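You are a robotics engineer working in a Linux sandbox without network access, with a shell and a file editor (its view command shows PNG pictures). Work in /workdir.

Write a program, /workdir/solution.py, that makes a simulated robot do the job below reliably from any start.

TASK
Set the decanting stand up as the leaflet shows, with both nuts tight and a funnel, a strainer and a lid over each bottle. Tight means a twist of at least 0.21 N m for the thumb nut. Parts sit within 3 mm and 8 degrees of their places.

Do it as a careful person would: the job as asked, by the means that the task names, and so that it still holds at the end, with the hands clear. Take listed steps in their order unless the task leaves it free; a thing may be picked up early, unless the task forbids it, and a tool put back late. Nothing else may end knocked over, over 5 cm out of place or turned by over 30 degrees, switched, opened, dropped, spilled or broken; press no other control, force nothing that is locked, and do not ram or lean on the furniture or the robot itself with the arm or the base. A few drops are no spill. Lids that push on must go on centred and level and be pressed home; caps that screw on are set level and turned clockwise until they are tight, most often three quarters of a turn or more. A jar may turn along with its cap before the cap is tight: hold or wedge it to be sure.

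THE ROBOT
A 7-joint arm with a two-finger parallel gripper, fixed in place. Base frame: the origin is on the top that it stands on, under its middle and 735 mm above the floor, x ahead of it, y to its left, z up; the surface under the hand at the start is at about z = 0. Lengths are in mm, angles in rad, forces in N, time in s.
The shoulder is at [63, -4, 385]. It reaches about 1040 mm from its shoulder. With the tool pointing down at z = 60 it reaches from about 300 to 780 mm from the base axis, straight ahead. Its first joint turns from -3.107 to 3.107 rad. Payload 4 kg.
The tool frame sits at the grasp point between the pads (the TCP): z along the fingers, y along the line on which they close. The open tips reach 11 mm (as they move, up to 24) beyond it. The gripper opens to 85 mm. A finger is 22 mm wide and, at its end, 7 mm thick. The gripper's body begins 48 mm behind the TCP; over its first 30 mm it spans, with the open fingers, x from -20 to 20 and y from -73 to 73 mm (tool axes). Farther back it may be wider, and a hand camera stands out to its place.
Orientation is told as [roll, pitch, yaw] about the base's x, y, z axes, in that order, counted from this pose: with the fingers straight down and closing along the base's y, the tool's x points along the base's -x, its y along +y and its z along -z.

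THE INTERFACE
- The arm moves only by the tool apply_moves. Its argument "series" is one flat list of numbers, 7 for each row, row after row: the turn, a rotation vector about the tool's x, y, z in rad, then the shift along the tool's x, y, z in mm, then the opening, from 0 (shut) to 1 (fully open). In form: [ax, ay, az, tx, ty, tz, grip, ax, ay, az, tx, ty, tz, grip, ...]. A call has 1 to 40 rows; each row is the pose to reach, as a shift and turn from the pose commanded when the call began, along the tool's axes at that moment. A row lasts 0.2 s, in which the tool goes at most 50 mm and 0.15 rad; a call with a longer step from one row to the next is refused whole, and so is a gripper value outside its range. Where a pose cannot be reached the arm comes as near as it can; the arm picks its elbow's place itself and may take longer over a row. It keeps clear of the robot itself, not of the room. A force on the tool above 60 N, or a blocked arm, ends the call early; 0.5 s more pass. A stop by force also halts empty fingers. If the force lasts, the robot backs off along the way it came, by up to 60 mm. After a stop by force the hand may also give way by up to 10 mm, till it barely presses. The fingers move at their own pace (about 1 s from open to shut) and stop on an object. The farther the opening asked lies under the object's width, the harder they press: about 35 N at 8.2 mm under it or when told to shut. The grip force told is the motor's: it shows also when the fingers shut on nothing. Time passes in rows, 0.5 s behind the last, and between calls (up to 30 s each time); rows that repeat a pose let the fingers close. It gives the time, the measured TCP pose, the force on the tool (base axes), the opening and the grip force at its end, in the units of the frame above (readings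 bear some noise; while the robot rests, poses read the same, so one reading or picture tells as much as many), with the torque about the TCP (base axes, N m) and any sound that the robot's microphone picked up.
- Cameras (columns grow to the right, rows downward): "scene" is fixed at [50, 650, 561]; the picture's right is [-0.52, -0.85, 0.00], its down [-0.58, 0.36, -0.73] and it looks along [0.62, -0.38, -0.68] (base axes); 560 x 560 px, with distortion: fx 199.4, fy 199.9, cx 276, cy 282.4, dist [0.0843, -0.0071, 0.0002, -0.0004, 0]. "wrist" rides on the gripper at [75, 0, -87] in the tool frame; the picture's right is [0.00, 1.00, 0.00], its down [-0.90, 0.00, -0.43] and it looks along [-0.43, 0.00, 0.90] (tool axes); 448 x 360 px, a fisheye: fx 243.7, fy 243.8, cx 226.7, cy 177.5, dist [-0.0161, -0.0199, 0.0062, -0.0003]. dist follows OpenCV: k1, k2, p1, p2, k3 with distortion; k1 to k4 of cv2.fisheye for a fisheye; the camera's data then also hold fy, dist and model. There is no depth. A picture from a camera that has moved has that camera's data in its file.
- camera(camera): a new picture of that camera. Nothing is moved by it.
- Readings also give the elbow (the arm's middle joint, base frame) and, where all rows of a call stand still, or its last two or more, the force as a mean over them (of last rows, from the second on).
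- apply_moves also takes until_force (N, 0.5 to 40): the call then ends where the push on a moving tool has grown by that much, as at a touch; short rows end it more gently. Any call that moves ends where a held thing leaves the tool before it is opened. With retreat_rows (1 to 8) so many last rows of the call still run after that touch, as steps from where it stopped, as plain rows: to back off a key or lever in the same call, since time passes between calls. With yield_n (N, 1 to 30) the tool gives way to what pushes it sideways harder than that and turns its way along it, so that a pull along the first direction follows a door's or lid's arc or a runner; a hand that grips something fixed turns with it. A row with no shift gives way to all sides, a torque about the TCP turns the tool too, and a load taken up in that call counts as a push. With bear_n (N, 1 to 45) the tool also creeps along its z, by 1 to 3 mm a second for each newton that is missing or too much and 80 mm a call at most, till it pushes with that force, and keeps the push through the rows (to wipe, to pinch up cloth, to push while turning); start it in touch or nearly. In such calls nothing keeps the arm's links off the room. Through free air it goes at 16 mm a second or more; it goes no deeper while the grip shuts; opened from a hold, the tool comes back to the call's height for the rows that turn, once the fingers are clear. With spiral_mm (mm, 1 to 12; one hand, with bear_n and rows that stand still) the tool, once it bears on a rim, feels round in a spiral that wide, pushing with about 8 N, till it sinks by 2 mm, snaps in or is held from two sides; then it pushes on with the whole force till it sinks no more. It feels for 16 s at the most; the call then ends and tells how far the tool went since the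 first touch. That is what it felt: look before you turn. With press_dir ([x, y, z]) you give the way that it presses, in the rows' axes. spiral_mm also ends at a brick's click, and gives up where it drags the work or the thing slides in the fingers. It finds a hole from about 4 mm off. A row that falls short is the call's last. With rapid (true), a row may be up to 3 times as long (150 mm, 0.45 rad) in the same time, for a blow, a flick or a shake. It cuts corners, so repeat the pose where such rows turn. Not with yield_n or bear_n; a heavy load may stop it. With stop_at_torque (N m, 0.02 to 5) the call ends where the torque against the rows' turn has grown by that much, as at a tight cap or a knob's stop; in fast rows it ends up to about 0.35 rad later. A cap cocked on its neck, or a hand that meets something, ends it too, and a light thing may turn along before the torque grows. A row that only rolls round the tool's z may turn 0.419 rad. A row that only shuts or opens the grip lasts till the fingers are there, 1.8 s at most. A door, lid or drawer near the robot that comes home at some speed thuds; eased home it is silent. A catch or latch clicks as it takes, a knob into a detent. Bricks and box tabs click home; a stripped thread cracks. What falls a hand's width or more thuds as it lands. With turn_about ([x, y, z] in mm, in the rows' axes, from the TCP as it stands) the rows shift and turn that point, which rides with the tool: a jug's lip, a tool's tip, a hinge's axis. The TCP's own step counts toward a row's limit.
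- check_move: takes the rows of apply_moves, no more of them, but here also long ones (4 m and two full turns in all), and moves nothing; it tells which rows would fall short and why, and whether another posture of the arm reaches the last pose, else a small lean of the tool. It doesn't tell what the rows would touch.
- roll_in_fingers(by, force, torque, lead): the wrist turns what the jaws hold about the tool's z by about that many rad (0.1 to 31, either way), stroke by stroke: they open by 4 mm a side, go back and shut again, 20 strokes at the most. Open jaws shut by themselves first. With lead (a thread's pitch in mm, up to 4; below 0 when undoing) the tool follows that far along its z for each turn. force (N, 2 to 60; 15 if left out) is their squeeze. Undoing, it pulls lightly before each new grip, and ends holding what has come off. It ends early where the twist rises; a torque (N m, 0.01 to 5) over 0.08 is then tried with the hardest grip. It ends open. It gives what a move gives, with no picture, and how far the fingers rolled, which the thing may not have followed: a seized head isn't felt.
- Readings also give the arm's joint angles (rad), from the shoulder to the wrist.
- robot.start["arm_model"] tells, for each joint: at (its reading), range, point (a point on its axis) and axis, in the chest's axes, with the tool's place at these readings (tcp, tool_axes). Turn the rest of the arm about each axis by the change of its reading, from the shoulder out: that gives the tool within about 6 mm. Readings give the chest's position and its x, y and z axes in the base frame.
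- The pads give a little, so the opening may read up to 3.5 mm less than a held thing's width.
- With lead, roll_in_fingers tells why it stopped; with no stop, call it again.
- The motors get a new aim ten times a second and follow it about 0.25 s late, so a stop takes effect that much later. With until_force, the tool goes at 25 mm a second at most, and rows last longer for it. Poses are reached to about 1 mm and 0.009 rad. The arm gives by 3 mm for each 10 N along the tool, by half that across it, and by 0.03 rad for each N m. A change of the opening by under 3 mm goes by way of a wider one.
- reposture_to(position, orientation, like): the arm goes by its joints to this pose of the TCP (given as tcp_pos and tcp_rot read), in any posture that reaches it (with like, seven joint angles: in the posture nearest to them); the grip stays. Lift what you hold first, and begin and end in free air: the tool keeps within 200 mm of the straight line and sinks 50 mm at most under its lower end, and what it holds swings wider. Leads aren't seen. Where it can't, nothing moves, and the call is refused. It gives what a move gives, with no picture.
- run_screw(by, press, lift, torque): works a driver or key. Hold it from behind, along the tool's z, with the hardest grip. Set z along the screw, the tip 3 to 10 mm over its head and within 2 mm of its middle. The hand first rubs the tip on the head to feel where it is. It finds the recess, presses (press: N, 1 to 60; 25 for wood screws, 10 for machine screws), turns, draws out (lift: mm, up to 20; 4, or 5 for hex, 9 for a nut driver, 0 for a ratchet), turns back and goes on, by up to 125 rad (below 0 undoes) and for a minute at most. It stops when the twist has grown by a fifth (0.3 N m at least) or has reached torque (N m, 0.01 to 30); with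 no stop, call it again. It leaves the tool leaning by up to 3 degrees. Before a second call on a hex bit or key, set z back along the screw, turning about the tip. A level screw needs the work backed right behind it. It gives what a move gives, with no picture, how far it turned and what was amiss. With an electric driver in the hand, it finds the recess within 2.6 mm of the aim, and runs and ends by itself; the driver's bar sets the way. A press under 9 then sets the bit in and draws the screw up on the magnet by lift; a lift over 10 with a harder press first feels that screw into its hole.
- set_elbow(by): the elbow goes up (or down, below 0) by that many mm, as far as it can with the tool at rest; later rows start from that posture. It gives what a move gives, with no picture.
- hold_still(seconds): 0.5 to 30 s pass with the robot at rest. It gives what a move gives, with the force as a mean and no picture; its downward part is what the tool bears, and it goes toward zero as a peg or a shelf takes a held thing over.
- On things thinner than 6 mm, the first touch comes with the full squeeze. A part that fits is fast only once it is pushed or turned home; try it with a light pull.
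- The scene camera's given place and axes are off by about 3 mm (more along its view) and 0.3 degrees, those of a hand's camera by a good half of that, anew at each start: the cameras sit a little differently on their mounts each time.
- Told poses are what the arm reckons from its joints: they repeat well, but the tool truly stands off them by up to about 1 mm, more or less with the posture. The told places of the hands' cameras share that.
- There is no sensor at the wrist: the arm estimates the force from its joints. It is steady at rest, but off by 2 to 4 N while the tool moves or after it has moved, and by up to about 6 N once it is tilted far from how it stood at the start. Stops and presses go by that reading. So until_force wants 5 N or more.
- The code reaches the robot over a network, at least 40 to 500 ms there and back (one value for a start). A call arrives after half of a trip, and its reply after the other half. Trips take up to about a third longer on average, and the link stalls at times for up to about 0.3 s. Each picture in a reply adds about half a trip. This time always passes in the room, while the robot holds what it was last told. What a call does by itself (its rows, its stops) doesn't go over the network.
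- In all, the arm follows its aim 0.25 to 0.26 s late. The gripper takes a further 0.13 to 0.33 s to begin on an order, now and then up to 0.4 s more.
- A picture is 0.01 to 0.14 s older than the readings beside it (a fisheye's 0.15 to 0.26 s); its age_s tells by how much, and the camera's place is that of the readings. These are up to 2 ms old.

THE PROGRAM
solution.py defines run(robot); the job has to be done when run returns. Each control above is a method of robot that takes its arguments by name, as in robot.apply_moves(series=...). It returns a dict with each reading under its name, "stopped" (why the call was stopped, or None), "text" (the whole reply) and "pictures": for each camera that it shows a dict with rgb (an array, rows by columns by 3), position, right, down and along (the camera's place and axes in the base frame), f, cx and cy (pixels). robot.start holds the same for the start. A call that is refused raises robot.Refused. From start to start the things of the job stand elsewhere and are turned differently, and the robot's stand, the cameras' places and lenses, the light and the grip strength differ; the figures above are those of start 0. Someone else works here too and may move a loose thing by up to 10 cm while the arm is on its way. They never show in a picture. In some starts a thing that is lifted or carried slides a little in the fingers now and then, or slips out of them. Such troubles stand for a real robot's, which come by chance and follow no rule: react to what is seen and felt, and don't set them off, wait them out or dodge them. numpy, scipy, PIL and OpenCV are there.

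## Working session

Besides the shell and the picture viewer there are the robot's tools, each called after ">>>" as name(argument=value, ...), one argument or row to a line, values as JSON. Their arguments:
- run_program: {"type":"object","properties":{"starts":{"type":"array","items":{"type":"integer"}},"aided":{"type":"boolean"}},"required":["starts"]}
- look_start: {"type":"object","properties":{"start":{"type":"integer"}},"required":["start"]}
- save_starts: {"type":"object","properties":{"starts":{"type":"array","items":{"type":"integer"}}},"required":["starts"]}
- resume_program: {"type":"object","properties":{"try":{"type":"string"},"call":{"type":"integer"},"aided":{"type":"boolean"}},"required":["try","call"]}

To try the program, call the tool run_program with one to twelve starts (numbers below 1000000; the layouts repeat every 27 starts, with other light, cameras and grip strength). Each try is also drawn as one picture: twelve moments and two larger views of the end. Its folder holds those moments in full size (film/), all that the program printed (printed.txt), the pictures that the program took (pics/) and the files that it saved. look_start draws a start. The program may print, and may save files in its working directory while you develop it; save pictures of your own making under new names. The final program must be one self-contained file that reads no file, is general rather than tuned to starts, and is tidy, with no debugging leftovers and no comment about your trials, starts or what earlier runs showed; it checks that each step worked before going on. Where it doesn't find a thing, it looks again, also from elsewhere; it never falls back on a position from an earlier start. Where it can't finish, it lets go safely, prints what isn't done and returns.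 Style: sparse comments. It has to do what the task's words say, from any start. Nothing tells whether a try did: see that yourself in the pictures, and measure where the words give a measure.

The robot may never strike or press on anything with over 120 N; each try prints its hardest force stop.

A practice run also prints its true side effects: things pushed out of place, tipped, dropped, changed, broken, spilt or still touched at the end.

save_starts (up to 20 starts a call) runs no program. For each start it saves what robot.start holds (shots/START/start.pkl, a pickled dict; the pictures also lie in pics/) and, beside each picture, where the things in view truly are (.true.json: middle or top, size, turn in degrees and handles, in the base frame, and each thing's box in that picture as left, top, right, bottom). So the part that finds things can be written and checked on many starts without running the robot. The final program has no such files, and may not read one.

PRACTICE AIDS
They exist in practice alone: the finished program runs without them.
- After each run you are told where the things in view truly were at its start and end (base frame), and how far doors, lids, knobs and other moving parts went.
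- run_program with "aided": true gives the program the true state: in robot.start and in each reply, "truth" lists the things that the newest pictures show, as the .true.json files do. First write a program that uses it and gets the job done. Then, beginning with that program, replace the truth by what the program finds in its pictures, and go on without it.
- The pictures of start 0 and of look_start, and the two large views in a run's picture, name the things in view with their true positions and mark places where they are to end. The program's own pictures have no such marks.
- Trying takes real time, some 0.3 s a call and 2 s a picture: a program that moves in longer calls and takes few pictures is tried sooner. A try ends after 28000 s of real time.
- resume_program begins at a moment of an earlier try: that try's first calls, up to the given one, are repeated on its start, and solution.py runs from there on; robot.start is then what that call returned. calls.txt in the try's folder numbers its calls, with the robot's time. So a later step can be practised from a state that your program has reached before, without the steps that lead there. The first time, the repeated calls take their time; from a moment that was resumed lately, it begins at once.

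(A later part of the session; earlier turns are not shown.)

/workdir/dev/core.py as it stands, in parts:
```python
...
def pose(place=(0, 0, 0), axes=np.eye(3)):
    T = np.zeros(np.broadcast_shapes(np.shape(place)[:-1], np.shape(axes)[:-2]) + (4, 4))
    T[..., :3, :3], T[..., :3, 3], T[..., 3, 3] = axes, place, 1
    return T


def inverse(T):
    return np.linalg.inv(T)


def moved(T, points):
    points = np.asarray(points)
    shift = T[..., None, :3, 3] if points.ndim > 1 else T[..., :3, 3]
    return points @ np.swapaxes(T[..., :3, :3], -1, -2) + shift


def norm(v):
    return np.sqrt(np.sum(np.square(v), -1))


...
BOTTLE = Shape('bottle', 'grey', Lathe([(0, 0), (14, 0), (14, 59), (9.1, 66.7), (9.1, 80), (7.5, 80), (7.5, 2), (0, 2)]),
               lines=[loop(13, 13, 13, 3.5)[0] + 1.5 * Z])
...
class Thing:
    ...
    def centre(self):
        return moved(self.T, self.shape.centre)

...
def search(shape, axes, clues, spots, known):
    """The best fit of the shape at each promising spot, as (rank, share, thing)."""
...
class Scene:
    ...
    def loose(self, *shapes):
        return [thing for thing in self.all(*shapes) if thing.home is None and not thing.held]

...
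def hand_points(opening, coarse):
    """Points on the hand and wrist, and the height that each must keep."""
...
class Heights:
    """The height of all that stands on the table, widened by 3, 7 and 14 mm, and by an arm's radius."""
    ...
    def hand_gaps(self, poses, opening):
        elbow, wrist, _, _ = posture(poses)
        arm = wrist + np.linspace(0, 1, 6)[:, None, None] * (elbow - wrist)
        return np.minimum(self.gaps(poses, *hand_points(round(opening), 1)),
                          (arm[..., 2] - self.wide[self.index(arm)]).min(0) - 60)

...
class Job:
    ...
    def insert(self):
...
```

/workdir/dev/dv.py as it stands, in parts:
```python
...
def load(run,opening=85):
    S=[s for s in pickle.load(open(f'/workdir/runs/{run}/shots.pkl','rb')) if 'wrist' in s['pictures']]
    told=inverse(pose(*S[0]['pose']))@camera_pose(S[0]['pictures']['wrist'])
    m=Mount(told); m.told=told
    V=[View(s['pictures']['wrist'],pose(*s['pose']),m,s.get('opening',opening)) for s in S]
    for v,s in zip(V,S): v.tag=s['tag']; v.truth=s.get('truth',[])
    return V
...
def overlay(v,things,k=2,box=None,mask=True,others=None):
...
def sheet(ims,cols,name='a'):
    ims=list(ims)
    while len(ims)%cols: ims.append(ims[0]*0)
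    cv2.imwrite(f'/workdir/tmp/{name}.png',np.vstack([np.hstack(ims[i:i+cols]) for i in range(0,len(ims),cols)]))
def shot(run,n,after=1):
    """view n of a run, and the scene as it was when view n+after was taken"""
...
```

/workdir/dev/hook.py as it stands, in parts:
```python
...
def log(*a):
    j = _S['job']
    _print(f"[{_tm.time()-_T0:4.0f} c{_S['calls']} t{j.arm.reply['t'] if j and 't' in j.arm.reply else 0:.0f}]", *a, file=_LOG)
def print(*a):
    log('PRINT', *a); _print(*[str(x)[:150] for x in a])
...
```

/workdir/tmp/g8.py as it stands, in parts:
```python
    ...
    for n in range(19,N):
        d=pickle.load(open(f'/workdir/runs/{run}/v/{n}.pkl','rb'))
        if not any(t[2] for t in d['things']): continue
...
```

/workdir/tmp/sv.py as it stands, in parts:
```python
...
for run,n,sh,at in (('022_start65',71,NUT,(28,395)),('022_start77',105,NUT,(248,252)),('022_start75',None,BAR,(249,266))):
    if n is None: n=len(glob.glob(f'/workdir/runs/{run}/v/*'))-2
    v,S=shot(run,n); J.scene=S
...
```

```bash
cd /workdir && cat tmp/ov.py tmp/why.py; cat tmp/mc.py | head -70
```

```text
import sys; sys.path.insert(0,'/workdir/dev')
from dv import *
run=sys.argv[1]; idx=eval(sys.argv[2]); k=float(sys.argv[3]); cols=int(sys.argv[4]); box=eval(sys.argv[5]) if len(sys.argv)>5 else (0,0,448,360); after=int(sys.argv[6]) if len(sys.argv)>6 else 1
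ims=[]
for n in idx:
    v,S=shot(run,abs(n),after); im=overlay(v,S.things[1:] if n>=0 else [],k,None,False,S.things); im=im[int(box[1]*k):int(box[3]*k),int(box[0]*k):int(box[2]*k)].copy()
    cv2.putText(im,str(abs(n)),(4,16),0,.5,(0,255,255),1); ims.append(im)
sheet(ims,cols)
import sys; sys.path.insert(0,'/workdir/dev')
from dv import *
run,n,sh,at=sys.argv[1],int(sys.argv[2]),getattr(core,sys.argv[3]),eval(sys.argv[4])
v,S=shot(run,n)
part=min(S.loose(sh),key=lambda t:norm(t.centre[:2]-at)); H=Heights(S,[part]); base=S.stand()[0]
print(run,part.centre,part.axis,'yaw',np.degrees(yaw_of(part.T)),'bench',S.bench[:3,3],np.degrees(yaw_of(S.bench)), 'in bench',moved(inverse(S.bench),part.centre))
rows=[]
for g in grips(sh):
    P=part.T@spins(sh)@g.T
    st=strain(P); gp=H.hand_gaps(P,g.wide)[0]; gp2=H.hand_gaps(P,g.width)[0]
    own=H.gaps(P,*hand_points(round(g.wide),1))[0]
    _,w,b,r=posture(P)
    for k in range(len(P)): rows.append((g.cost,st[k],min(gp[k],gp2[k]),own[k],np.degrees(np.arccos(-P[k,2,2])),g.wide,norm((w[k]-SHOULDER)[:2]),norm(w[k]-SHOULDER),b[k],r[k],*g.T[:3,3]))
R=np.array(rows); ok=np.isfinite(R[:,1])
print('cost strain gap handgap tilt wide radius dist bend roll gripT')
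print(len(R),'reachable',ok.sum(),'clear',(R[:,2]>=0).sum(),'both',(ok&(R[:,2]>=0)).sum())
Q=R[ok]; print(Q[np.argsort(-Q[:,2])[:6]])
Q=R[R[:,2]>=0]; print(Q[np.argsort(Q[:,0])[:6]])
import sys,glob; sys.path.insert(0,'/workdir/dev')
from dv import *
mode,seed,N=sys.argv[1],int(sys.argv[2]),int(sys.argv[3]); rng=np.random.default_rng(seed)
SC=pickle.load(open('/workdir/tmp/scenes.pkl','rb'))
REST={NEST:[0],BAR:[0],BOTTLE:[0,90,90,90],SLEEVE:[90],NUT:[0,180,180,90],FUNNEL:[180,62,62],STRAINER:[0,90,180],LID:[0,143]}
J=Job.__new__(Job)
def scene(e):
    S=Scene(); S.bench=e['bench']; S.things=[Thing(getattr(core,a),T.copy(),h,home) for a,T,h,home in e['things']]; J.scene=S; return S
def best(P): return min(P,key=lambda p:p.cost) if P else None
def shift(S,part):
    H=Heights(S,[part])
    for stage,goals in enumerate(spare_places(part,part.tilt,S)):
        p=best(plans(part,goals,H))
        if p: break
    else: return None
    g=min(goals,key=lambda g:g[1]+placing_costs(part.shape,p.grip,[(g[0],0)],H)[1].min())[0]
    part.T=g
    if stage<2 and g[2,2]<.9:
        t=np.radians({LID:0,FUNNEL:61}.get(part.shape,90)); R=tipped(unit(g[:3,2]*[1,1,0])*np.sin(t)+Z*np.cos(t)); T=pose(part.centre-R@part.shape.centre,R); T[2,3]-=moved(T,part.shape.skin)[:,2].min(); part.T=T
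    return p
def solve(S,part):
    out=[]; sh=part.shape; base=S.all(BASE)[0]
    for r in range(5):
        p=best(plans(part,[(J.seat(sh,h),0) for h in J.homes(sh)],Heights(S,[part]),base,8))
        if p: out.append(f'fit{p.cost:.1f}'); break
        p=shift(S,part)
        if p: out.append(f'shift{p.cost:.1f}T{np.degrees(part.tilt):.0f}'); continue
        for t in obstacles(part,S):
            if shift(S,t): out.append('clear-'+t.shape.name); break
        else:
            push=next(iter(core.pushes(part,S)),None) if hasattr(core,'pushes') else None
            if push is None: out.append('NOGRIP'); break
            part.T=push.goal; out.append(f'push{push.cost:.1f}')
    else: out.append('LOOP')
    return out
def seat(S,t): home=J.homes(t.shape)[0]; t.T=S.all(BASE)[0].T@home@pose(Z*(-7 if t.shape is NUT else 0)); t.home=home
def raw(S,part):
    top=np.zeros(Heights.CELLS,np.float32); H=Heights(S,[part])
    return H,cv2.erode(H.levels[0],cv2.getStructuringElement(cv2.MORPH_ELLIPSE,(3,3)))
def dump(S,part,it): pickle.dump(dict(things=[(next(k for k,v in vars(core).items() if v is t.shape and k.isupper()),t.T.copy(),False,t.home) for t in S.things],bench=S.bench,k=S.things.index(part)),open(f'/workdir/tmp/mc_{seed}_{it}.pkl','wb'))
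if __name__=='__main__' and mode=='normal':
    for lay in sorted(SC)[seed-1::2]:
        S=scene(SC[lay]); res=[]
        for sh in STEPS:
            part=min(S.loose(sh),key=lambda t:norm(t.centre-S.all(BASE)[0].centre)); o=solve(S,part); seat(S,part)
            if len(o)>1 or not o[0].startswith('fit') or float(o[0][3:])>6: res.append(sh.name+':'+','.join(o))
        print('BAD' if any('NOGRIP' in r or 'LOOP' in r for r in res) else 'ok ',lay,*res,flush=True)
elif __name__=='__main__':
  for it in range(N):
    lay=rng.choice(sorted(SC)); S=scene(SC[lay]); k=rng.integers(14); base=S.all(BASE)[0]
    for sh in STEPS[:k]: seat(S,S.loose(sh)[0])
    sh=STEPS[k]; part=S.loose(sh)[rng.integers(len(S.loose(sh)))]; H,top=raw(S,part); origin=part.centre
    def ok(T):
        pts=moved(T,sh.skin); c=moved(T,sh.centre)
        return S.on_bench(c) and (pts[:,2]-top[H.index(pts)]).min()>-1.2 and norm((c-SHOULDER)[:2])<860 and abs(top[H.index(c)]-pts[:,2].min())<1.5
    for _ in range(400):
        if mode=='moved':
            c=(origin+heading(rng.uniform(0,TAU))*rng.uniform(55,100))*[1,1,0]; tilt=round(np.degrees(part.tilt)); R=turn(Z*rng.uniform(-.5,.5))@part.T[:3,:3]
        else:
            s=rng.uniform(0,1); c=(origin*(1-s)+base.centre*s+rng.normal(0,50,3))*[1,1,0]; tilt=rng.choice(REST[sh]); R=turn(Z*rng.uniform(0,TAU))@turn(Y*np.radians(tilt))
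        T=pose(c-R@sh.centre,R); fl=top[H.index(c)]; T[2,3]+=fl-moved(T,sh.skin)[:,2].min()
        if fl<30 and ok(T): break
    else: continue
    if mode=='drop':
        d=heading(rng.uniform(0,TAU))
        for _ in range(70):
            if not ok(pose(d)@T): break
            T=pose(d)@T
        if tilt==90:
            for w in rng.choice([-1,1])*np.full(30,.04):
```

```bash
cd /workdir && OPENBLAS_NUM_THREADS=1 python3 - <<'EOF'
import sys; sys.path.insert(0,'/workdir/dev')
from dv import *
import glob
def best_view(run,c,lo):
    b=[]
    for n in range(lo,min(lo+40,len(glob.glob(f'/workdir/runs/{run}/v/*')))):
        e=pickle.load(open(f'/workdir/runs/{run}/v/{n}.pkl','rb')); cam=e['tool']@e['mount']; l=moved(inverse(cam),c)
        if l[2]>0 and abs(l[0]/l[2])<.6 and -.5<l[1]/l[2]<.25: b.append((norm(l),n))
    return sorted(b)[0][1] if b else lo
ims=[]
for s,c,lo in [(110,(374,434,14),50),(112,(399,257,14),49),(113,(369,478,36),73),(114,(150,326,15),23),(115,(311,358,22),22),(117,(160,276,13),140),(118,(450,370,7),100),(124,(525,236,14),45)]:
    run=f'025_start{s}'; n=best_view(run,np.array(c,float),lo); v,S=shot(run,n)
    im=overlay(v,[],2,(np.array(c,float),90),False); cv2.putText(im,f'{s} v{n}',(4,16),0,.5,(0,255,255),1); cv2.circle(im,(180,180),3,(0,0,255),1); ims.append(im)
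sheet(ims,4)
EOF
```

```text
(no output)
```

View /workdir/tmp/a.png

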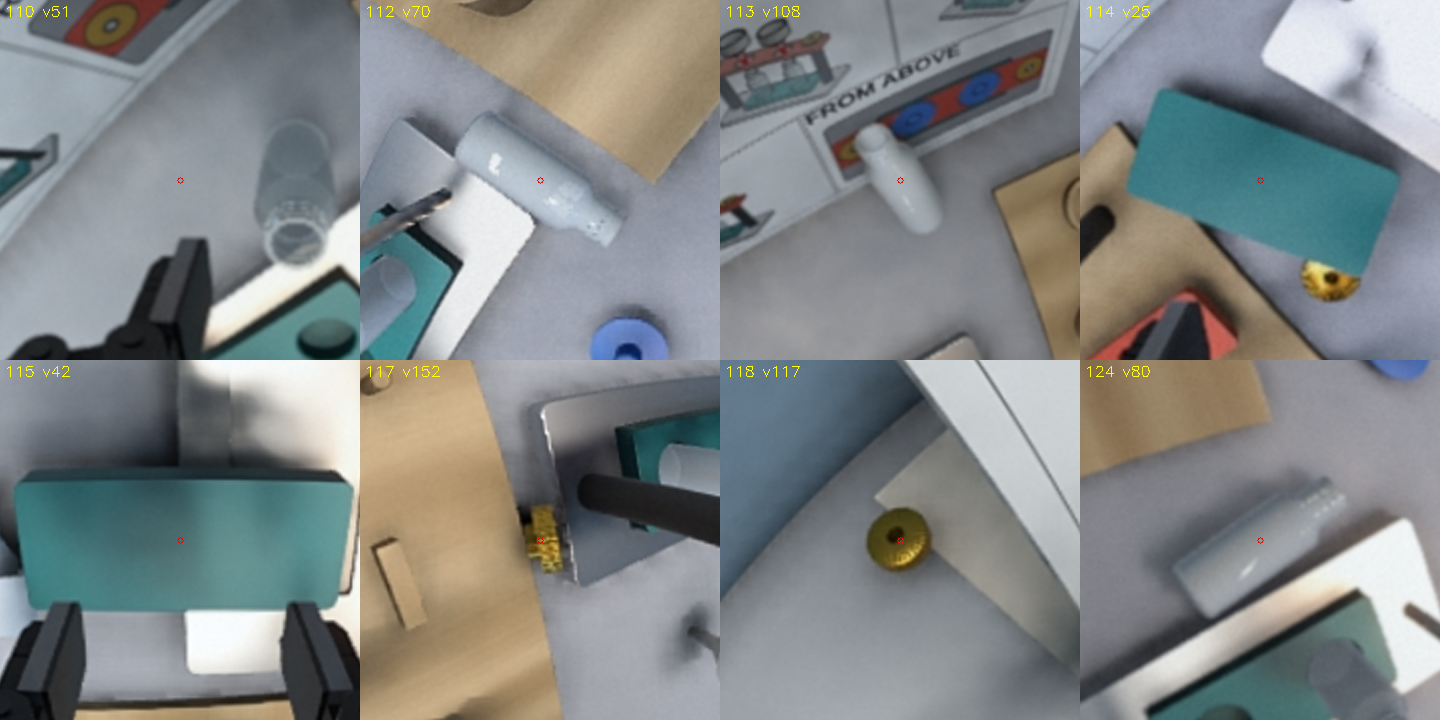

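```bash
cd /workdir && for f in runs/0{1,2}*/log.txt; do grep -B4 -A2 -E "install .* SETBACK the .* slipped out|set_aside.*slipped out" $f | grep -E " take | lose .*\] \[" | sed -E 's/^\[ *[0-9]+ (c[0-9]+) t([0-9]+)\]/\1 t\2/; s/\[v[0-9]+ v[0-9]+\].*//; s/  +/ /g; s/lose [a-z]+@\[[^]]*\]/lost at/; s/-> None//' | tr '\n' ' ' | sed "s|^\(.\)|$(echo $f | cut -d/ -f2) \1|;s/$/\n/" | grep . ; done | cut -c1-260; ls -d runs/0{1,2}*/log.txt | wc -l; grep -c SLID runs/02[0145]*/log.txt | grep -v ":0" | tr '\n' ' '
```

```text
013_start4 c56 t120 take nest@[ 79.2 252. 16.3]  c56 t120 lost at [ 79.3 251.5 64.5]   
017_start4 c313 t920 take strainer@[660.1 137.7 14.8]  c315 t924 lost at [546.8 315.1 192. ]   
020_start12 c71 t152 take nest@[-19.9 480. 7.2]  c73 t156 lost at [191.9 443.5 215. ]   
021_start29 c480 t1253 take lid@[666.8 154.9 10.7]  c482 t1255 lost at [625.3 203. 170. ]   
021_start34 c238 t528 take nut@[ -3.8 400.8 15.2]  c240 t532 lost at [135.2 381. 175.7]   c431 t1324 take strainer@[541.5 289.6 22.8]  c433 t1329 lost at [386.4 320. 216.2]   
021_start36 c51 t136 take nest@[-114.9 512.5 8.3]  c53 t141 lost at [112.9 456.4 315.4]   c418 t1261 take strainer@[420.6 120.8 14.7]  c420 t1266 lost at [242.9 289.6 217.4]   
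022_start57 c298 t506 take nut@[164.3 -56.2 6.9]  c298 t506 lost at [175.9 -59.5 40.4]   
024_start84 c205 t350 take nut@[294.4 -42.7 6.9]  c207 t353 lost at [411.8 48.5 194.4]   c279 t673 take nut@[414.8 342.9 7.1]  c281 t679 lost at [517.4 -65.6 218.1]   
024_start95 c54 t116 take nest@[180.2 202. 15.5]  c57 t120 lost at [250.1 195.4 155.1]   
025_start117 c49 t120 take nest@[-114.3 512.5 7.9]  c51 t124 lost at [-114.2 512.5 294.8]   c69 t160 take nest@[-123.3 513.7 7.9]  c71 t164 lost at [-122.5 515.5 256.7]   
025_start121 c362 t736 lost at [294.1 203.8 285.7]   
59
runs/020_start10/log.txt:1 runs/020_start17/log.txt:1 runs/020_start26/log.txt:2 runs/020_start5/log.txt:3 runs/020_start8/log.txt:1 runs/021_start28/log.txt:2 runs/021_start29/log.txt:1 runs/021_start34/log.txt:1 runs/021_start36/log.txt:2 runs/021_start40/log.txt:2 runs/021_start41/log.txt:1 runs/021_start42/log.txt:5 runs/021_start51/log.txt:4 runs/024_start102/log.txt:1 runs/024_start82/log.txt:1 runs/024_start84/log.txt:3 runs/024_start93/log.txt:2 runs/024_start95/log.txt:2 runs/025_start110/log.txt:1 runs/025_start112/log.txt:1 runs/025_start113/log.txt:1 runs/025_start116/log.txt:3 runs/025_start117/log.txt:11 runs/025_start118/log.txt:2 runs/025_start121/log.txt:2 runs/025_start123/log.txt:5 
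```

```bash
cd /workdir && grep -nE "" runs/025_start113/log.txt | sed -n '14,50p' | grep -vE "track_stand|PRINT|recover" | sed -E 's/\[ *[0-9]+ (c[0-9]+) t[0-9]+\]/\1/; s/  +/ /g' | cut -c1-190; echo; awk '/DROP/{c++} c>=1' runs/025_start121/log.txt | grep -vE "weigh_up|recover|PRINT|set_elbow" | sed -E 's/^\[ *[0-9]+ (c[0-9]+) t[0-9]+\]/\1/; s/ q\[.*//; s/  +/ /g' | head -60 | cut -c1-130
```

```text
14:c104 measure nest@[271.8 250.7 8. ] [v42 v43] -> True nest@[272. 251. 14.7]T19 0.74
15:c112 take nest@[272. 251. 14.7]T19 [v42 v43] plan3.6 -> None tool [273.7 243.1 61. ]t19 o41.4 lean0 q[0.377, 0.876, -0.244, 2.461, 0.349, -0.353, 0.791]
16:c115 weigh_up v45 -> None [-0.6 -0.1 30.2]t0 0.79 [-1. -0.1 -0.2]
18:c118 weigh_up v46 -> None [-0.5 -0. 30.3]t0 0.80 [-0.9 -0. -0.2]
20:c120 feel_in [276.5 314.8 40.2]t0 4 2.00 -> True nest -0.6 err [0.3 0.3 0.6]
22:c127 at_home nest@[276.5 314.9 18. ] [v47 v48] -> True nest@[276.8 315.2 18. ] 0.85[ 0.3 0.4 -0.4] 0.86[ 0.2 0.4 -0.8]
23:c127 install nest -> None 
24:c131 measure bottle@[383.9 339. 26.6]T70 [v49 v50] -> True bottle@[383.2 338.1 25.1]T73 0.60
25:c139 take bottle@[383.2 338.1 25.1]T73 [v49 v50] plan7.5 SETBACK the fingers did not get round the bottle
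26:c139 install bottle SETBACK the fingers did not get round the bottle
29:c146 measure bottle@[383.9 338. 25.5]T71 [v52 v53] -> True bottle@[382.9 338.3 25.1]T73 0.61
30:c154 take bottle@[382.9 338.3 25.1]T73 [v52 v53] plan7.5 SETBACK the fingers did not get round the bottle
31:c154 install bottle SETBACK the fingers did not get round the bottle
34:c161 measure bottle@[384.1 338. 25.8]T71 [v55 v56] -> True bottle@[382.5 338.5 25. ]T73 0.61
35:c169 take bottle@[382.5 338.5 25. ]T73 [v55 v56] plan7.7 SETBACK the fingers did not get round the bottle
36:c169 install bottle SETBACK the fingers did not get round the bottle
39:c176 measure bottle@[383. 338.3 24.8]T72 [v58 v59] -> True bottle@[382.9 338.4 24.9]T73 0.61
40:c184 take bottle@[382.9 338.4 24.9]T73 [v58 v59] plan9.0 -> None tool [392. 343.1 61.9]t19 o27.8 lean68 q[0.684, 1.075, -0.487, 1.511, 0.801, 1.037, 1.733]
41:c185 weigh_up v61 -> None [-27.9 -0.2 27.4]t67 0.48 [-0.1 -0.2 -0.1]
42:c188 set_elbow None [532.4, 86.7, 66.3] F [1.3, -0.6, 1.1]
43:c189 weigh_up v62 -> None [-28.1 -0. 25.9]t66 0.51 SLID
44:c194 set_aside -> None 
45:c198 measure bottle@[540. 100. 40.] [v63 v64] -> True bottle@[540.3 99.8 40.3] 0.60
46:c206 take bottle@[540.3 99.8 40.3] [v63 v64] plan0.4 -> None tool [540.7 100.1 84.5]t0 o28.5 lean0 q[0.438, 0.885, 0.374, 1.717, -0.503, 0.63, 0.421]
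47:c209 weigh_up v66 -> None [-0.8 -0.1 59.5]t0 0.67 [-0.7 -0.1 -0. ]
49:c212 weigh_up v67 -> None [-0.7 -0. 59.5]t0 0.65 [-0.7 -0. 0.1]

c52 DROP nest 15 21 [312.3 173.8 190.9]
c54 travel short [348.5 139.3 197.3]t17 [336.6 151.2 196. ]t17 21 [0.642, 0.456, 0.559, 2.239, -0.778, 0.771, -0.604]
c54 install nest SETBACK slipped (forced)
c54 lose nest@[ 2.6 0. 22.6] [336.6 151.2 196. ] -> None 
c64 lose nest@[289.1 199.2 8.4] -> None 
c64 measure nest@[289.1 199.2 8.4] [v24 v25] -> False nest@[289.1 199.2 8.4] 0.29
c68 track_stand [v26 v27] -> 0.40 [346.9 143.8 -0.1] 18.3
c68 track_stand [v26 v27] 3 -> 0.40 [346.9 143.8 -0. ] 18.2
c68 track_stand [v26 v27] 3 -> 0.40 [346.9 143.8 -0. ] 18.2
c68 track_stand [v26 v27] 3 -> 0.24 [384.1 156.5 -0. ] 18.2
c68 track_stand [v26 v27] 3 -> 0.30 [290.3 197.8 0. ] 32.0
c68 track_stand [v26 v27] 3 -> 0.19 [309.7 132.2 -0. ] 17.8
c68 track_stand [v26 v27] 3 -> 0.20 [455.7 248.4 0. ] -64.3
c68 find_stand [v26 v27] -> False 
c73 track_stand [v28 v29] 3 -> 0.41 [346.5 144.5 -0. ] 18.2
c73 track_stand [v28 v29] 3 -> 0.41 [346.5 144.5 -0. ] 18.2
c73 track_stand [v28 v29] 3 -> 0.25 [382.9 156.4 -0. ] 17.7
c73 track_stand [v28 v29] 3 -> 0.20 [313.3 134.4 -0. ] 17.5
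c73 track_stand [v28 v29] 3 -> 0.40 [289.4 199. 0. ] 32.7
c73 track_stand [v28 v29] 3 -> 0.26 [459.2 248.2 0. ] -58.6
c73 find_stand [v28 v29] -> False 
c73 retrace SETBACK the stand was not found
c80 measure bottle@[662.4 33.2 40. ] [v30 v31] -> True bottle@[660.7 33.1 40.3] 0.57
c88 take bottle@[660.7 33.1 40.3] [v30 v31] plan0.7 -> None tool [662.5 32.8 84.6]t12 o28.3 lean11
c89 DROP bottle 4 15 [595. 78.7 192.8]
c91 travel short [318.7 135. 226.1]t11 [525.3 111.5 200.8]t11 218 [0.464, 0.77, 0.429, 1.484, -0.33, 1.155, 0.106]
c91 install bottle SETBACK slipped (forced)
c91 lose bottle@[ 2.2 -0. 19. ] [525.3 111.5 200.8] -> None 
c101 track_stand [v35 v36] -> 0.33 [346.9 144. -0. ] 18.4
c101 track_stand [v35 v36] 3 -> 0.33 [346.9 144. -0. ] 18.4
c101 track_stand [v35 v36] 3 -> 0.32 [346.9 144. -0. ] 18.4
c101 track_stand [v35 v36] 3 -> 0.34 [438.5 228. -0. ] 100.7
c101 track_stand [v35 v36] 3 -> 0.22 [384.2 156.3 -0. ] 18.3
c101 track_stand [v35 v36] 3 -> 0.18 [320.6 217. 0. ] 31.5
c101 track_stand [v35 v36] 3 -> 0.21 [309.3 132.2 -0. ] 17.4
c101 find_stand [v35 v36] -> False 
c106 track_stand [v37 v38] 3 -> 0.38 [346.5 144.6 -0. ] 18.2
c106 track_stand [v37 v38] 3 -> 0.38 [346.5 144.6 -0. ] 18.3
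c106 track_stand [v37 v38] 3 -> 0.22 [382.9 156.6 -0. ] 18.0
c106 track_stand [v37 v38] 3 -> 0.20 [313.1 134.4 -0. ] 17.6
c106 track_stand [v37 v38] 3 -> 0.38 [289.7 199. 0. ] 32.4
c106 track_stand [v37 v38] 3 -> 0.26 [460.1 247.9 0. ] -62.2
c106 find_stand [v37 v38] -> False 
c106 retrace SETBACK the stand was not found
c113 measure bottle@[ 692.3 -125.4 40. ] [v39 v40] -> True bottle@[ 690.7 -124.5 40.2] 0.64
c121 take bottle@[ 690.7 -124.5 40.2] [v39 v40] plan0.9 -> None tool [ 690.6 -124.2 85. ]t0 o28.1 lean0
c122 DROP bottle 7 18 [590.2 28.8 201. ]
c124 travel short [376.4 153.8 226.7]t0 [539.5 73.9 206.7]t0 185 [0.504, 0.677, 0.557, 1.677, -0.431, 0.908, 0.408]
c124 install bottle SETBACK slipped (forced)
c124 lose bottle@[-0.1 0. 19.7] [539.5 73.9 206.7] -> None 
c134 measure bottle@[555.9 93.2 20. ]T87 [v44 v45] -> True bottle@[555.6 92.2 20.1]T85 0.44
c142 take bottle@[555.6 92.2 20.1]T85 [v44 v45] plan5.3 -> None tool [548.4 93. 61.2]t49 o27.6 lean34
c145 track_stand [v47] -> 0.43 [347.1 143.7 -0. ] 18.3
c148 track_stand [v48] -> 0.45 [347. 144. -0.] 18.5
c150 feel_in [381.2 138.4 63.9]t31 12 3 -> True bottle -4.0 err [2.1 0.3 3.4]
c157 track_stand [v49 v50] -> 0.42 [346.8 143.9 -0. ] 18.1
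c157 at_home bottle@[375.9 154.1 54. ] [v49 v50] -> True bottle@[376.5 151.7 54. ] 0.55[ 0.7 -1.7 -0.2] 0.66[ 0.7 -2.4 -3.3]
c157 install bottle -> None 
c161 measure sleeve@[272.8 328.2 59. ] [v51 v52] -> True sleeve@[272.6 327.4 59.1] 0.87
c169 take sleeve@[272.6 327.4 59.1] [v51 v52] plan2.2 -> None tool [273.6 329.2 130.7]t11 o17.2 lean11
```

```bash
cd /workdir && grep -n -B2 -A1 "apply_moves" runs/025_start113/log.txt | cut -c1-200 | head -20; sed -n '1,13p' runs/025_start113/log.txt | tail -11 | sed -E 's/\[ *[0-9]+ (c[0-9]+) t[0-9]+\]/\1/; s/  +/ /g' | cut -c1-150; sed -n '135,140p' runs/025_start113/calls.txt | cut -c1-200; grep -h "take bottle" runs/0*start{5,32,59,86}/log.txt 2>/dev/null| cut -c1-170; OPENBLAS_NUM_THREADS=1 python3 - <<'EOF'
import sys; sys.path.insert(0,'/workdir/dev')
from dv import *
ims=[]
for n in (49,50,51,60):
    v,S=shot('025_start113',n); ims.append(overlay(v,S.things[1:],2,(np.array([383,338,25.]),90),False))
    print([ (t['centre'],t['yaw'],t['tilt'],t['foot_top_z']) for t in v.truth if 'bottle' in t['name'] and 'nest' not in t['name']][:1])
sheet(ims,4)
EOF
```

```text
81-[1754 c450 t887] lose bottle@[-90.8 668.6  28.8]T65 -> None 
82-[1754 c450 t887] measure bottle@[-90.8 668.6  28.8]T65 [v173 v174] -> False bottle@[-90.8 668.6  28.8]T65 0.26
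83:[1795 c451 t887] apply_moves stopped in row 12: the force on the tool passed its limit at 60 N (the [124.2, 668.8, 316.5] F [4.1, -8.3, 1.2]
84:[1798 c452 t904] apply_moves stopped in row 4: the force on the tool passed its limit at 60 N (the  [174.1, 674.9, 315.1] F [0.3, -10.7, 1.6]
85-[1803 c454 t907] reposture_to None [250.9, 374.3, 385.3] F [0.5, -0.7, -0.6]
c39 lose bottle@[851.8 660. 27.7]T68 -> None 
c39 measure bottle@[851.8 660. 27.7]T68 [v15 v16] -> False bottle@[851.8 660. 27.7]T68 0.15
c71 survey [v0 v1 v2..] -> None leaflet@[411.7 507.9 41.5]T61 board@[544.6 330.3 24.2] board@[ 0.4 262.4 11.1] nest@[221.9 175.3 8. ] lid@[497.6 166.5
c79 survey -> None leaflet@[411.7 507.9 41.5]T61 board@[545. 330.3 24.5] board@[ 0.4 262.4 11.1] nest@[221.9 174.7 7.9] lid@[498.5 165.8 11. ] lid@[58
c83 measure nest@[221.9 174.7 7.9] [v37 v38] -> True nest@[222. 174.9 7.8] 0.85
c91 take nest@[222. 174.9 7.8] [v37 v38] plan3.6 -> None tool [225.1 180. 55.8]t24 o42.9 lean24 q[0.824, 0.895, -0.11, 2.117, 0.276, 0.565, -0.115]
c92 DROP nest 6 10 [270.2 290. 193.3]
c94 install nest SETBACK slipped (forced)
c94 PRINT Setback: slipped (forced)
c94 lose nest@[ 3.5 0. 23.4] [275.7 321.4 197.2] -> None 
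c96 recover -> None 
135 286.7 s camera
136 288.0 s apply_moves
137 290.2 s apply_moves
138 291.7 s apply_moves
139 292.9 s apply_moves
140 294.3 s apply_moves
[ 289 c86 t194] take bottle@[382.4 338.1  25.1]T73 [v26 v27] [[[245.7 312.4  14. ]t0 0] [[307.5 317.4  14. ]t0 0]] -> True tool [387.8 340.9  66.7]t12 o28.0 lean79 q[0.68
[ 346 c116 t260] take bottle@[539.7  98.4  14.3]T91 [v32 v33] [[[342.3 440.6  14. ]t0 0] [[350.8 379.2  14. ]t0 0]] -> True tool [528.7  95.6  51.1]t46 o28.0 lean45 q[-0.
[ 398 c147 t315] take bottle@[376.4 442.4  40.2] [v40 v41] [[[245.1 312.6  14. ]t0 0]] -> True tool [376.3 442.4  84.5]t0 o28.0 lean0 q[1.082, 0.946, 0.23, 1.499, -0.279,
[([384.0, 338.0, 26.0], 103.0, 71, [-6.0, 58.0])]
[([384.0, 338.0, 26.0], 103.0, 71, [-6.0, 58.0])]
[([384.0, 338.0, 26.0], 103.0, 71, [-6.0, 58.0])]
[([384.0, 338.0, 26.0], 103.0, 71, [-6.0, 58.0])]
```

View /workdir/tmp/a.png

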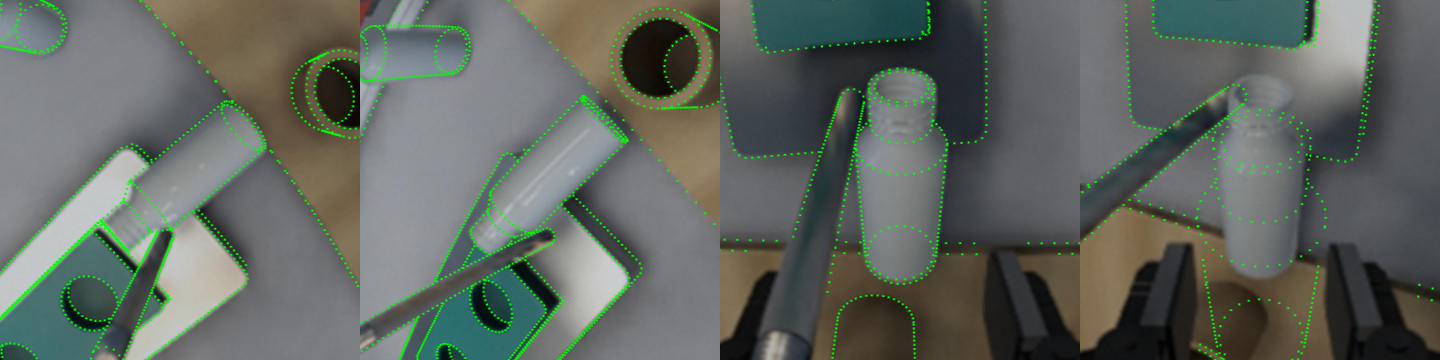

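```bash
cd /workdir && export OPENBLAS_NUM_THREADS=1; for s in 116 117 118 124; do echo "== $s"; awk '/DROP/{n=0;b=""} {n++; if(n<=40) b=b"\n"$0} END{print b}' runs/025_start$s/log.txt | grep -E "DROP|measure|take" | sed -E 's/^\[ *[0-9]+ (c[0-9]+) t[0-9]+\]/\1/; s/ q\[.*//; s/  +/ /g' | head -$([ $s = 116 ] && echo 12 || echo 3) | cut -c1-130; done; python3 tmp/why.py 025_start112 54 BOTTLE '(399,257)' | head -7;  python3 tmp/why.py 025_start124 80 BOTTLE '(525,236)' | head -7; python3 tmp/why.py 025_start117 152 NUT '(160,276)' | head -12; python3 tmp/why.py 025_start118 117 NUT '(450,370)' | head -7
```

```text
== 116
c244 DROP bottle 11 12 [403.3 275.1 221.7]
c256 measure bottle@[121.5 75.9 27.4]T69 [v54 v55] -> True bottle@[107.3 89.3 41.9]T26 0.44
c264 measure bottle@[107.3 89.3 41.9]T26 [v58 v59] -> False bottle@[107.3 89.3 41.9]T26 0.33
c272 measure bottle@[229. 231.6 24.5]T74 [v62 v63] -> False bottle@[229. 231.6 24.5]T74 0.18
c276 measure bottle@[202.9 343.2 49.2]T10 [v64 v65] -> False bottle@[202.9 343.2 49.2]T10 0.21
c280 measure bottle@[144.8 351.1 33.4]T72 [v66 v67] -> False bottle@[144.8 351.1 33.4]T72 0.10
c305 measure bottle@[655.1 604.3 27.6]T68 [v78 v79] -> False bottle@[655.1 604.3 27.6]T68 0.20
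c309 measure bottle@[722.3 607.9 23.5]T76 [v80 v81] -> False bottle@[722.3 607.9 23.5]T76 0.15
c347 measure bottle@[781.6 612.5 26.4]T71 [v98 v99] -> False bottle@[781.6 612.5 26.4]T71 0.28
c376 measure bottle@[813.6 603. 27.5]T68 [v110 v111] -> False bottle@[813.6 603. 27.5]T68 0.24
c414 measure bottle@[115.5 8.6 26.9]T70 [v128 v129] -> False bottle@[115.5 8.6 26.9]T70 0.00
c418 measure bottle@[205. -60.9 25.2]T73 [v130 v131] -> False bottle@[205. -60.9 25.2]T73 0.02
== 117
c617 DROP nut 11 17 [169.9 283.1 180.5]
c629 measure nut@[159.9 276.3 13.7]T57 [v135 v136] -> True nut@[160.8 276.5 13.5]T57 0.69
c641 measure nut@[161.2 276.7 13.4]T53 [v139 v140] -> True nut@[160.9 276.7 13.1]T55 0.72
== 118
c330 DROP nut 1 22 [296.3 346.3 171. ]
c365 measure nut@[441.7 369.5 14.9]T90 [v103 v104] -> False nut@[441.7 369.5 14.9]T90 0.34
c395 measure nut@[441.9 369.6 14.9]T90 [v117 v118] -> True nut@[442.1 371.7 15.1]T74 0.47
== 124
c107 DROP bottle 13 15 [482.9 278.4 221.6]
c156 measure bottle@[1057.8 -34.5 24. ]T76 [v56 v57] -> False bottle@[1057.8 -34.5 24. ]T76 0.16
c160 measure bottle@[1058.6 3.4 24.4]T74 [v58 v59] -> False bottle@[1058.6 3.4 24.4]T74 0.17
025_start117 [-132.31  338.47    7.  ] [ 0. -0.  1.] yaw -0.009285616213157644 bench [266.94 416.05   0.  ] -0.9758014915513551 in bench [-397.87  -84.37    7.  ]
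cost strain gap handgap tilt wide radius dist bend roll gripT
41472 reachable 15704 clear 4912 both 4506
[[  2.13   2.56   6.     8.19   0.    48.   393.79 396.39   0.21   0.87   7.     0.    30.17]
 [  2.13   2.62   6.     8.19   0.    48.   392.8  395.4    0.2    1.04   7.     0.    30.17]
 [  2.13   2.99   6.     8.19   0.    48.   392.8  395.4    0.2   -2.1   -7.     0.    30.17]
 [  2.13   3.05   6.     8.19   0.    48.   393.79 396.39   0.21  -2.28  -7.     0.    30.17]
 [  2.73   2.56   6.     6.8    0.    38.   393.79 396.39   0.21   0.87   7.     0.    30.17]
 [  2.73   2.99   6.     6.8    0.    38.   392.8  395.4    0.2   -2.1   -7.     0.    30.17]]
[[  0.     2.97   1.5    3.69   0.    48.   389.29 392.47   0.18  -2.09   0.     0.    25.67]
 [  0.     2.89   1.5    3.69   0.    48.   389.29 392.47   0.18  -1.91   0.     0.    25.67]
 [  0.     2.82   1.5    3.69   0.    48.   389.29 392.47   0.18  -1.74   0.     0.    25.67]
025_start118 [441.93 369.6   14.93] [ 1.   -0.01 -0.  ] yaw 175.43149179811002 bench [497.1  103.05  -0.  ] -43.51355068387857 in bench [-223.54  155.31   14.93]
cost strain gap handgap tilt wide radius dist bend roll gripT
41472 reachable 14204 clear 0 both 0
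[[  9.72   2.26 -34.87 -34.87  69.11  38.   586.87 639.87   1.49   1.68   9.31   0.   -12.71]
 [ 11.14   2.49 -35.84 -35.84  73.66  38.   546.66 611.68   1.43   1.53  17.03   0.    -6.38]
 [ 10.54   2.49 -37.08 -37.08  73.66  48.   546.66 611.68   1.43   1.53  17.03   0.    -6.38]
 [ 11.8    2.74 -42.28 -42.28  78.75  38.   492.96 578.38   1.42   1.33  14.19   0.    -9.46]Traceback (most recent call last):
  File "/workdir/tmp/why.py", line 5, in <module>
    part=min(S.loose(sh),key=lambda t:norm(t.centre[:2]-at)); H=Heights(S,[part]); base=S.stand()[0]
ValueError: min() iterable argument is empty
Traceback (most recent call last):
  File "/workdir/tmp/why.py", line 5, in <module>
    part=min(S.loose(sh),key=lambda t:norm(t.centre[:2]-at)); H=Heights(S,[part]); base=S.stand()[0]
ValueError: min() iterable argument is empty
```

```bash
cd /workdir && python3 - <<'EOF'
import glob,re,numpy as np
for f in sorted(glob.glob('runs/02[014]*/log.txt')):
    last=None;out=[]
    for l in open(f):
        m=re.search(r' take (\w+)@.*-> None tool .* o([\d.]+) lean(\d+)',l)
        if m: last=m.group(1); prev=None; o=m.group(2)
        m=re.search(r'weigh_up v(\d+) -> None \[([^\]]*)\]t(\d+) ([\d.]+) (SLID|\[[^\]]*\])',l)
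        if m:
            p=np.array(m.group(2).split(),float)
            if m.group(5)=='SLID': out.append(f"{last}[{m.group(2).strip()}]t{m.group(3)}".replace('  ',' '))
    if out: print(f[5:-8],' '.join(out))
EOF
```

```text
020_start10 None[3.3 -0.1 30.8]t25
020_start17 None[-0.6 -0. 28.9]t3
020_start26 None[-3.4 0. 29.7]t15 None[3.2 0.3 40.1]t8
020_start5 None[24.6 0.6 48.9]t43 None[26.4 -0.1 44.4]t44 None[0.7 0. 42.2]t0
020_start8 None[9.6 0.6 48.9]t23
021_start28 bottle[27.2 0.1 61.6]t30 bottle[28.1 -0.1 59.5]t32
021_start29 lid[2.7 0.2 40.4]t11
021_start34 lid[-18.8  0.1 35.4]t38
021_start36 strainer[1.1 0.5 39.9]t7 strainer[-5.4 -0.8 42.]t3
021_start40 lid[4.2 -0.1 39.2]t13 lid[1.2 -0.2 37.8]t8
021_start41 nest[-0.2 0. 30.5]t1
021_start42 bottle[40.9 -0.4 -10.5]t61 bottle[36.8 -0.6 37.9]t55 bottle[34.7 -0. 45.8]t52 lid[-1.2 -0.3 38.6]t0 lid[-1.3 0. 38.6]t1
021_start51 bottle[-21.5  0.7 21.9]t81 bottle[-16.1  0.2 17.1]t82 nut[-0.3 0.1 28.8]t5 lid[0.7 -0. 38.4]t9
024_start102 nut[2.3 0.1 31.8]t24
024_start82 nut[11.6 -0.1 24.9]t25
024_start84 nut[17.9 0.3 22.9]t57 nut[17.2 0.1 25.2]t56 nut[-3. -0. 30.7]t3
024_start93 strainer[-17.1 -0.4 46.3]t28 lid[-0.3 -0.1 41.5]t1
024_start95 nut[-1.4 0. 26.9]t5 funnel[-2.6 -0.2 67.9]t3
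```

```bash
cd /workdir && export OPENBLAS_NUM_THREADS=1; sed -i 's/^v,S=shot(run,n)$/v,S=shot(run,n,0)/' tmp/why.py; python3 tmp/why.py 025_start112 54 BOTTLE '(399,257)' | head -7;  grep -m2 "measure bottle.*True" <(awk '/DROP/{c++} c>=1' runs/025_start124/log.txt) | cut -c1-130; python3 tmp/why.py 025_start117 140 NUT '(160,276)' | head -14
```

```text
025_start112 [399.35 256.86  14.2 ] [ 0.03 -1.   -0.02] yaw 1.5671914924828305 bench [240.01 478.82   0.  ] 0.3192310304186362 in bench [ 158.1  -222.85   14.2 ]
cost strain gap handgap tilt wide radius dist bend roll gripT
39096 reachable 14676 clear 0 both 0
[[  3.18   3.87  -4.03  -3.8   58.41  36.   393.65 438.63   1.01   2.82  15.45   0.    25.52]
 [  3.17   2.03  -4.84  -4.84  47.74  36.   406.29 431.76   0.85   2.63  17.2    0.    45.3 ]
 [  3.17   0.63  -4.84  -4.84  47.74  36.   406.29 431.76   0.85  -0.51 -17.2    0.    45.3 ]
 [  3.03   3.85  -5.05  -5.05  58.41  36.   394.26 439.35   1.01   2.82  15.45   0.    48.52]
[ 848 c204 t403] measure bottle@[525.3 235.4  14.7]T91 [v79 v80] -> True bottle@[524.9 235.   14.3]T90 0.45
[1200 c300 t582] measure bottle@[525.4 235.2  14.1]T90 [v124 v125] -> True bottle@[525.  234.9  14.8]T89 0.45
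025_start117 [161.22 276.66  13.4 ] [ 0.8  -0.04  0.6 ] yaw 0.5665373372218266 bench [266.94 416.05   0.  ] -0.9758014915513551 in bench [-103.34 -141.17   13.4 ]
cost strain gap handgap tilt wide radius dist bend roll gripT
41472 reachable 17084 clear 0 both 0
[[  7.61   0.37 -11.34 -11.34  30.2   38.   385.12 395.51   0.59   0.71  21.15   0.     3.57]
 [  7.61   1.22 -11.34 -11.34  30.2   38.   385.12 395.51   0.59  -2.43 -21.15   0.     3.57]
 [  7.01   1.22 -11.38 -11.38  30.2   48.   385.12 395.51   0.59  -2.43 -21.15   0.     3.57]
 [  7.01   0.37 -11.38 -11.38  30.2   48.   385.12 395.51   0.59   0.71  21.15   0.     3.57]
 [  8.41   0.7  -14.   -14.    40.33  38.   397.44 416.56   0.75   0.53  20.17   0.    -0.5 ]
 [  8.41   2.05 -14.   -14.    40.33  38.   397.44 416.56   0.75  -2.61 -20.17   0.    -0.5 ]]
[]
```

```bash
cd /workdir && export OPENBLAS_NUM_THREADS=1; python3 - <<'EOF'
import sys; sys.path.insert(0,'/workdir/dev')
from dv import *
from scipy.spatial import cKDTree
for n in (51,54,57,60):
    v,S=shot('025_start113',n,0); part=min(S.loose(BOTTLE),key=lambda t:norm(t.centre[:2]-(383,338))); H=Heights(S,[part])
    op=pickle.load(open(f'runs/025_start113/v/{n}.pkl','rb'))['opening']
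    P=v.tool@pose(np.outer([0,15,30,45,55],Z)); print(n,op,P[-1,:3,3],P[-1,:3,2],P[-1,:3,0],H.hand_gaps(P,op)[0])
    pts=hand_points(round(op),1)[0]
    for t in S.things[1:]:
        if norm(t.centre-part.centre)<200:
            d,i=cKDTree(moved(t.T,t.shape.skin)).query(moved(P[-1],pts)); k=d.argmin()
            if d[k]<14: print('  ',t.shape.name,d[k].round(1),pts[k],moved(P[-1],pts[k]))
EOF
grep -n "c13[5-9]\|c14[0-1] " runs/025_start113/log.txt | cut -c1-100; ls runs/025_start113; head -c 600 runs/025_start113/printed.txt
```

```text
51 46.2 [395.37 338.13  32.75] [ 0.1   0.01 -1.  ] [-1.   -0.01 -0.1 ] [42.36 49.17 34.24 19.31  9.36]
   base 4.4 [ 38. -16. -80.] [350.05 321.27 108.66]
   bottle 8.9 [ 3.67 23.   10.42] [392.47 361.15  22.14]
54 46.2 [395.06 337.87  33.04] [ 0.09  0.01 -1.  ] [-1.   -0.02 -0.09] [23.32 21.33 34.5  19.56  9.61]
   base 4.6 [ 38. -16. -80.] [350.   320.58 109.01]
   bottle 8.5 [ 3.67 23.   10.42] [392.   360.89  22.49]
57 46.2 [394.65 334.27  31.77] [ 0.11  0.32 -0.94] [-0.99  0.12 -0.07] [-2.85 -4.74  9.92 -2.38  0.1 ]
   base 3.5 [ 11.   -36.5    6.54] [381.18 303.32  12.88]
   bottle 8.3 [ 3.67 23.   10.42] [394.25 359.65  29.17]
60 35.9 [389.99 342.8   36.6 ] [ 0.11 -0.31 -0.94] [-0.99 -0.15 -0.07] [14.4  12.98  5.4   3.95  5.42]
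   bottle 4.7 [ -6.33  70.14 -67.5 ] [380.56 430.59  78.07]
   base 4.3 [11.   31.5  11.73] [376.83 367.14  14.57]
   bottle 3.6 [ 7.33 18.   11.73] [382.01 354.99  19.19]
25:[ 629 c139 t293] take bottle@[383.2 338.1  25.1]T73 [v49 v50] plan7.5 SETBACK the fingers did not
26:[ 629 c139 t293] install bottle SETBACK the fingers did not get round the bottle
27:[ 629 c139 t293] PRINT Setback: the fingers did not get round the bottle
calls.txt
film
film.png
log.txt
pics
printed.txt
solution.py
v
Setback: slipped (forced)
Setback: the fingers did not get round the bottle
Setback: the fingers did not get round the bottle
Setback: the fingers did not get round the bottle
Setback: slipped (forced)
Setback: no loose bottle was found
Setback: no loose bottle was found
Setback: no loose bottle was found
Setback: no loose bottle was found
Setback: no loose bottle was found
Setback: no loose bottle was found
Setback: no loose bottle was found
Stopped, as no loose bottle was found.
Not done: fit a bottle, fit a sleeve, fit a sleeve, fit a bar, fit a nut, fit a nut, fit a funnel, fit a funnel, f
```

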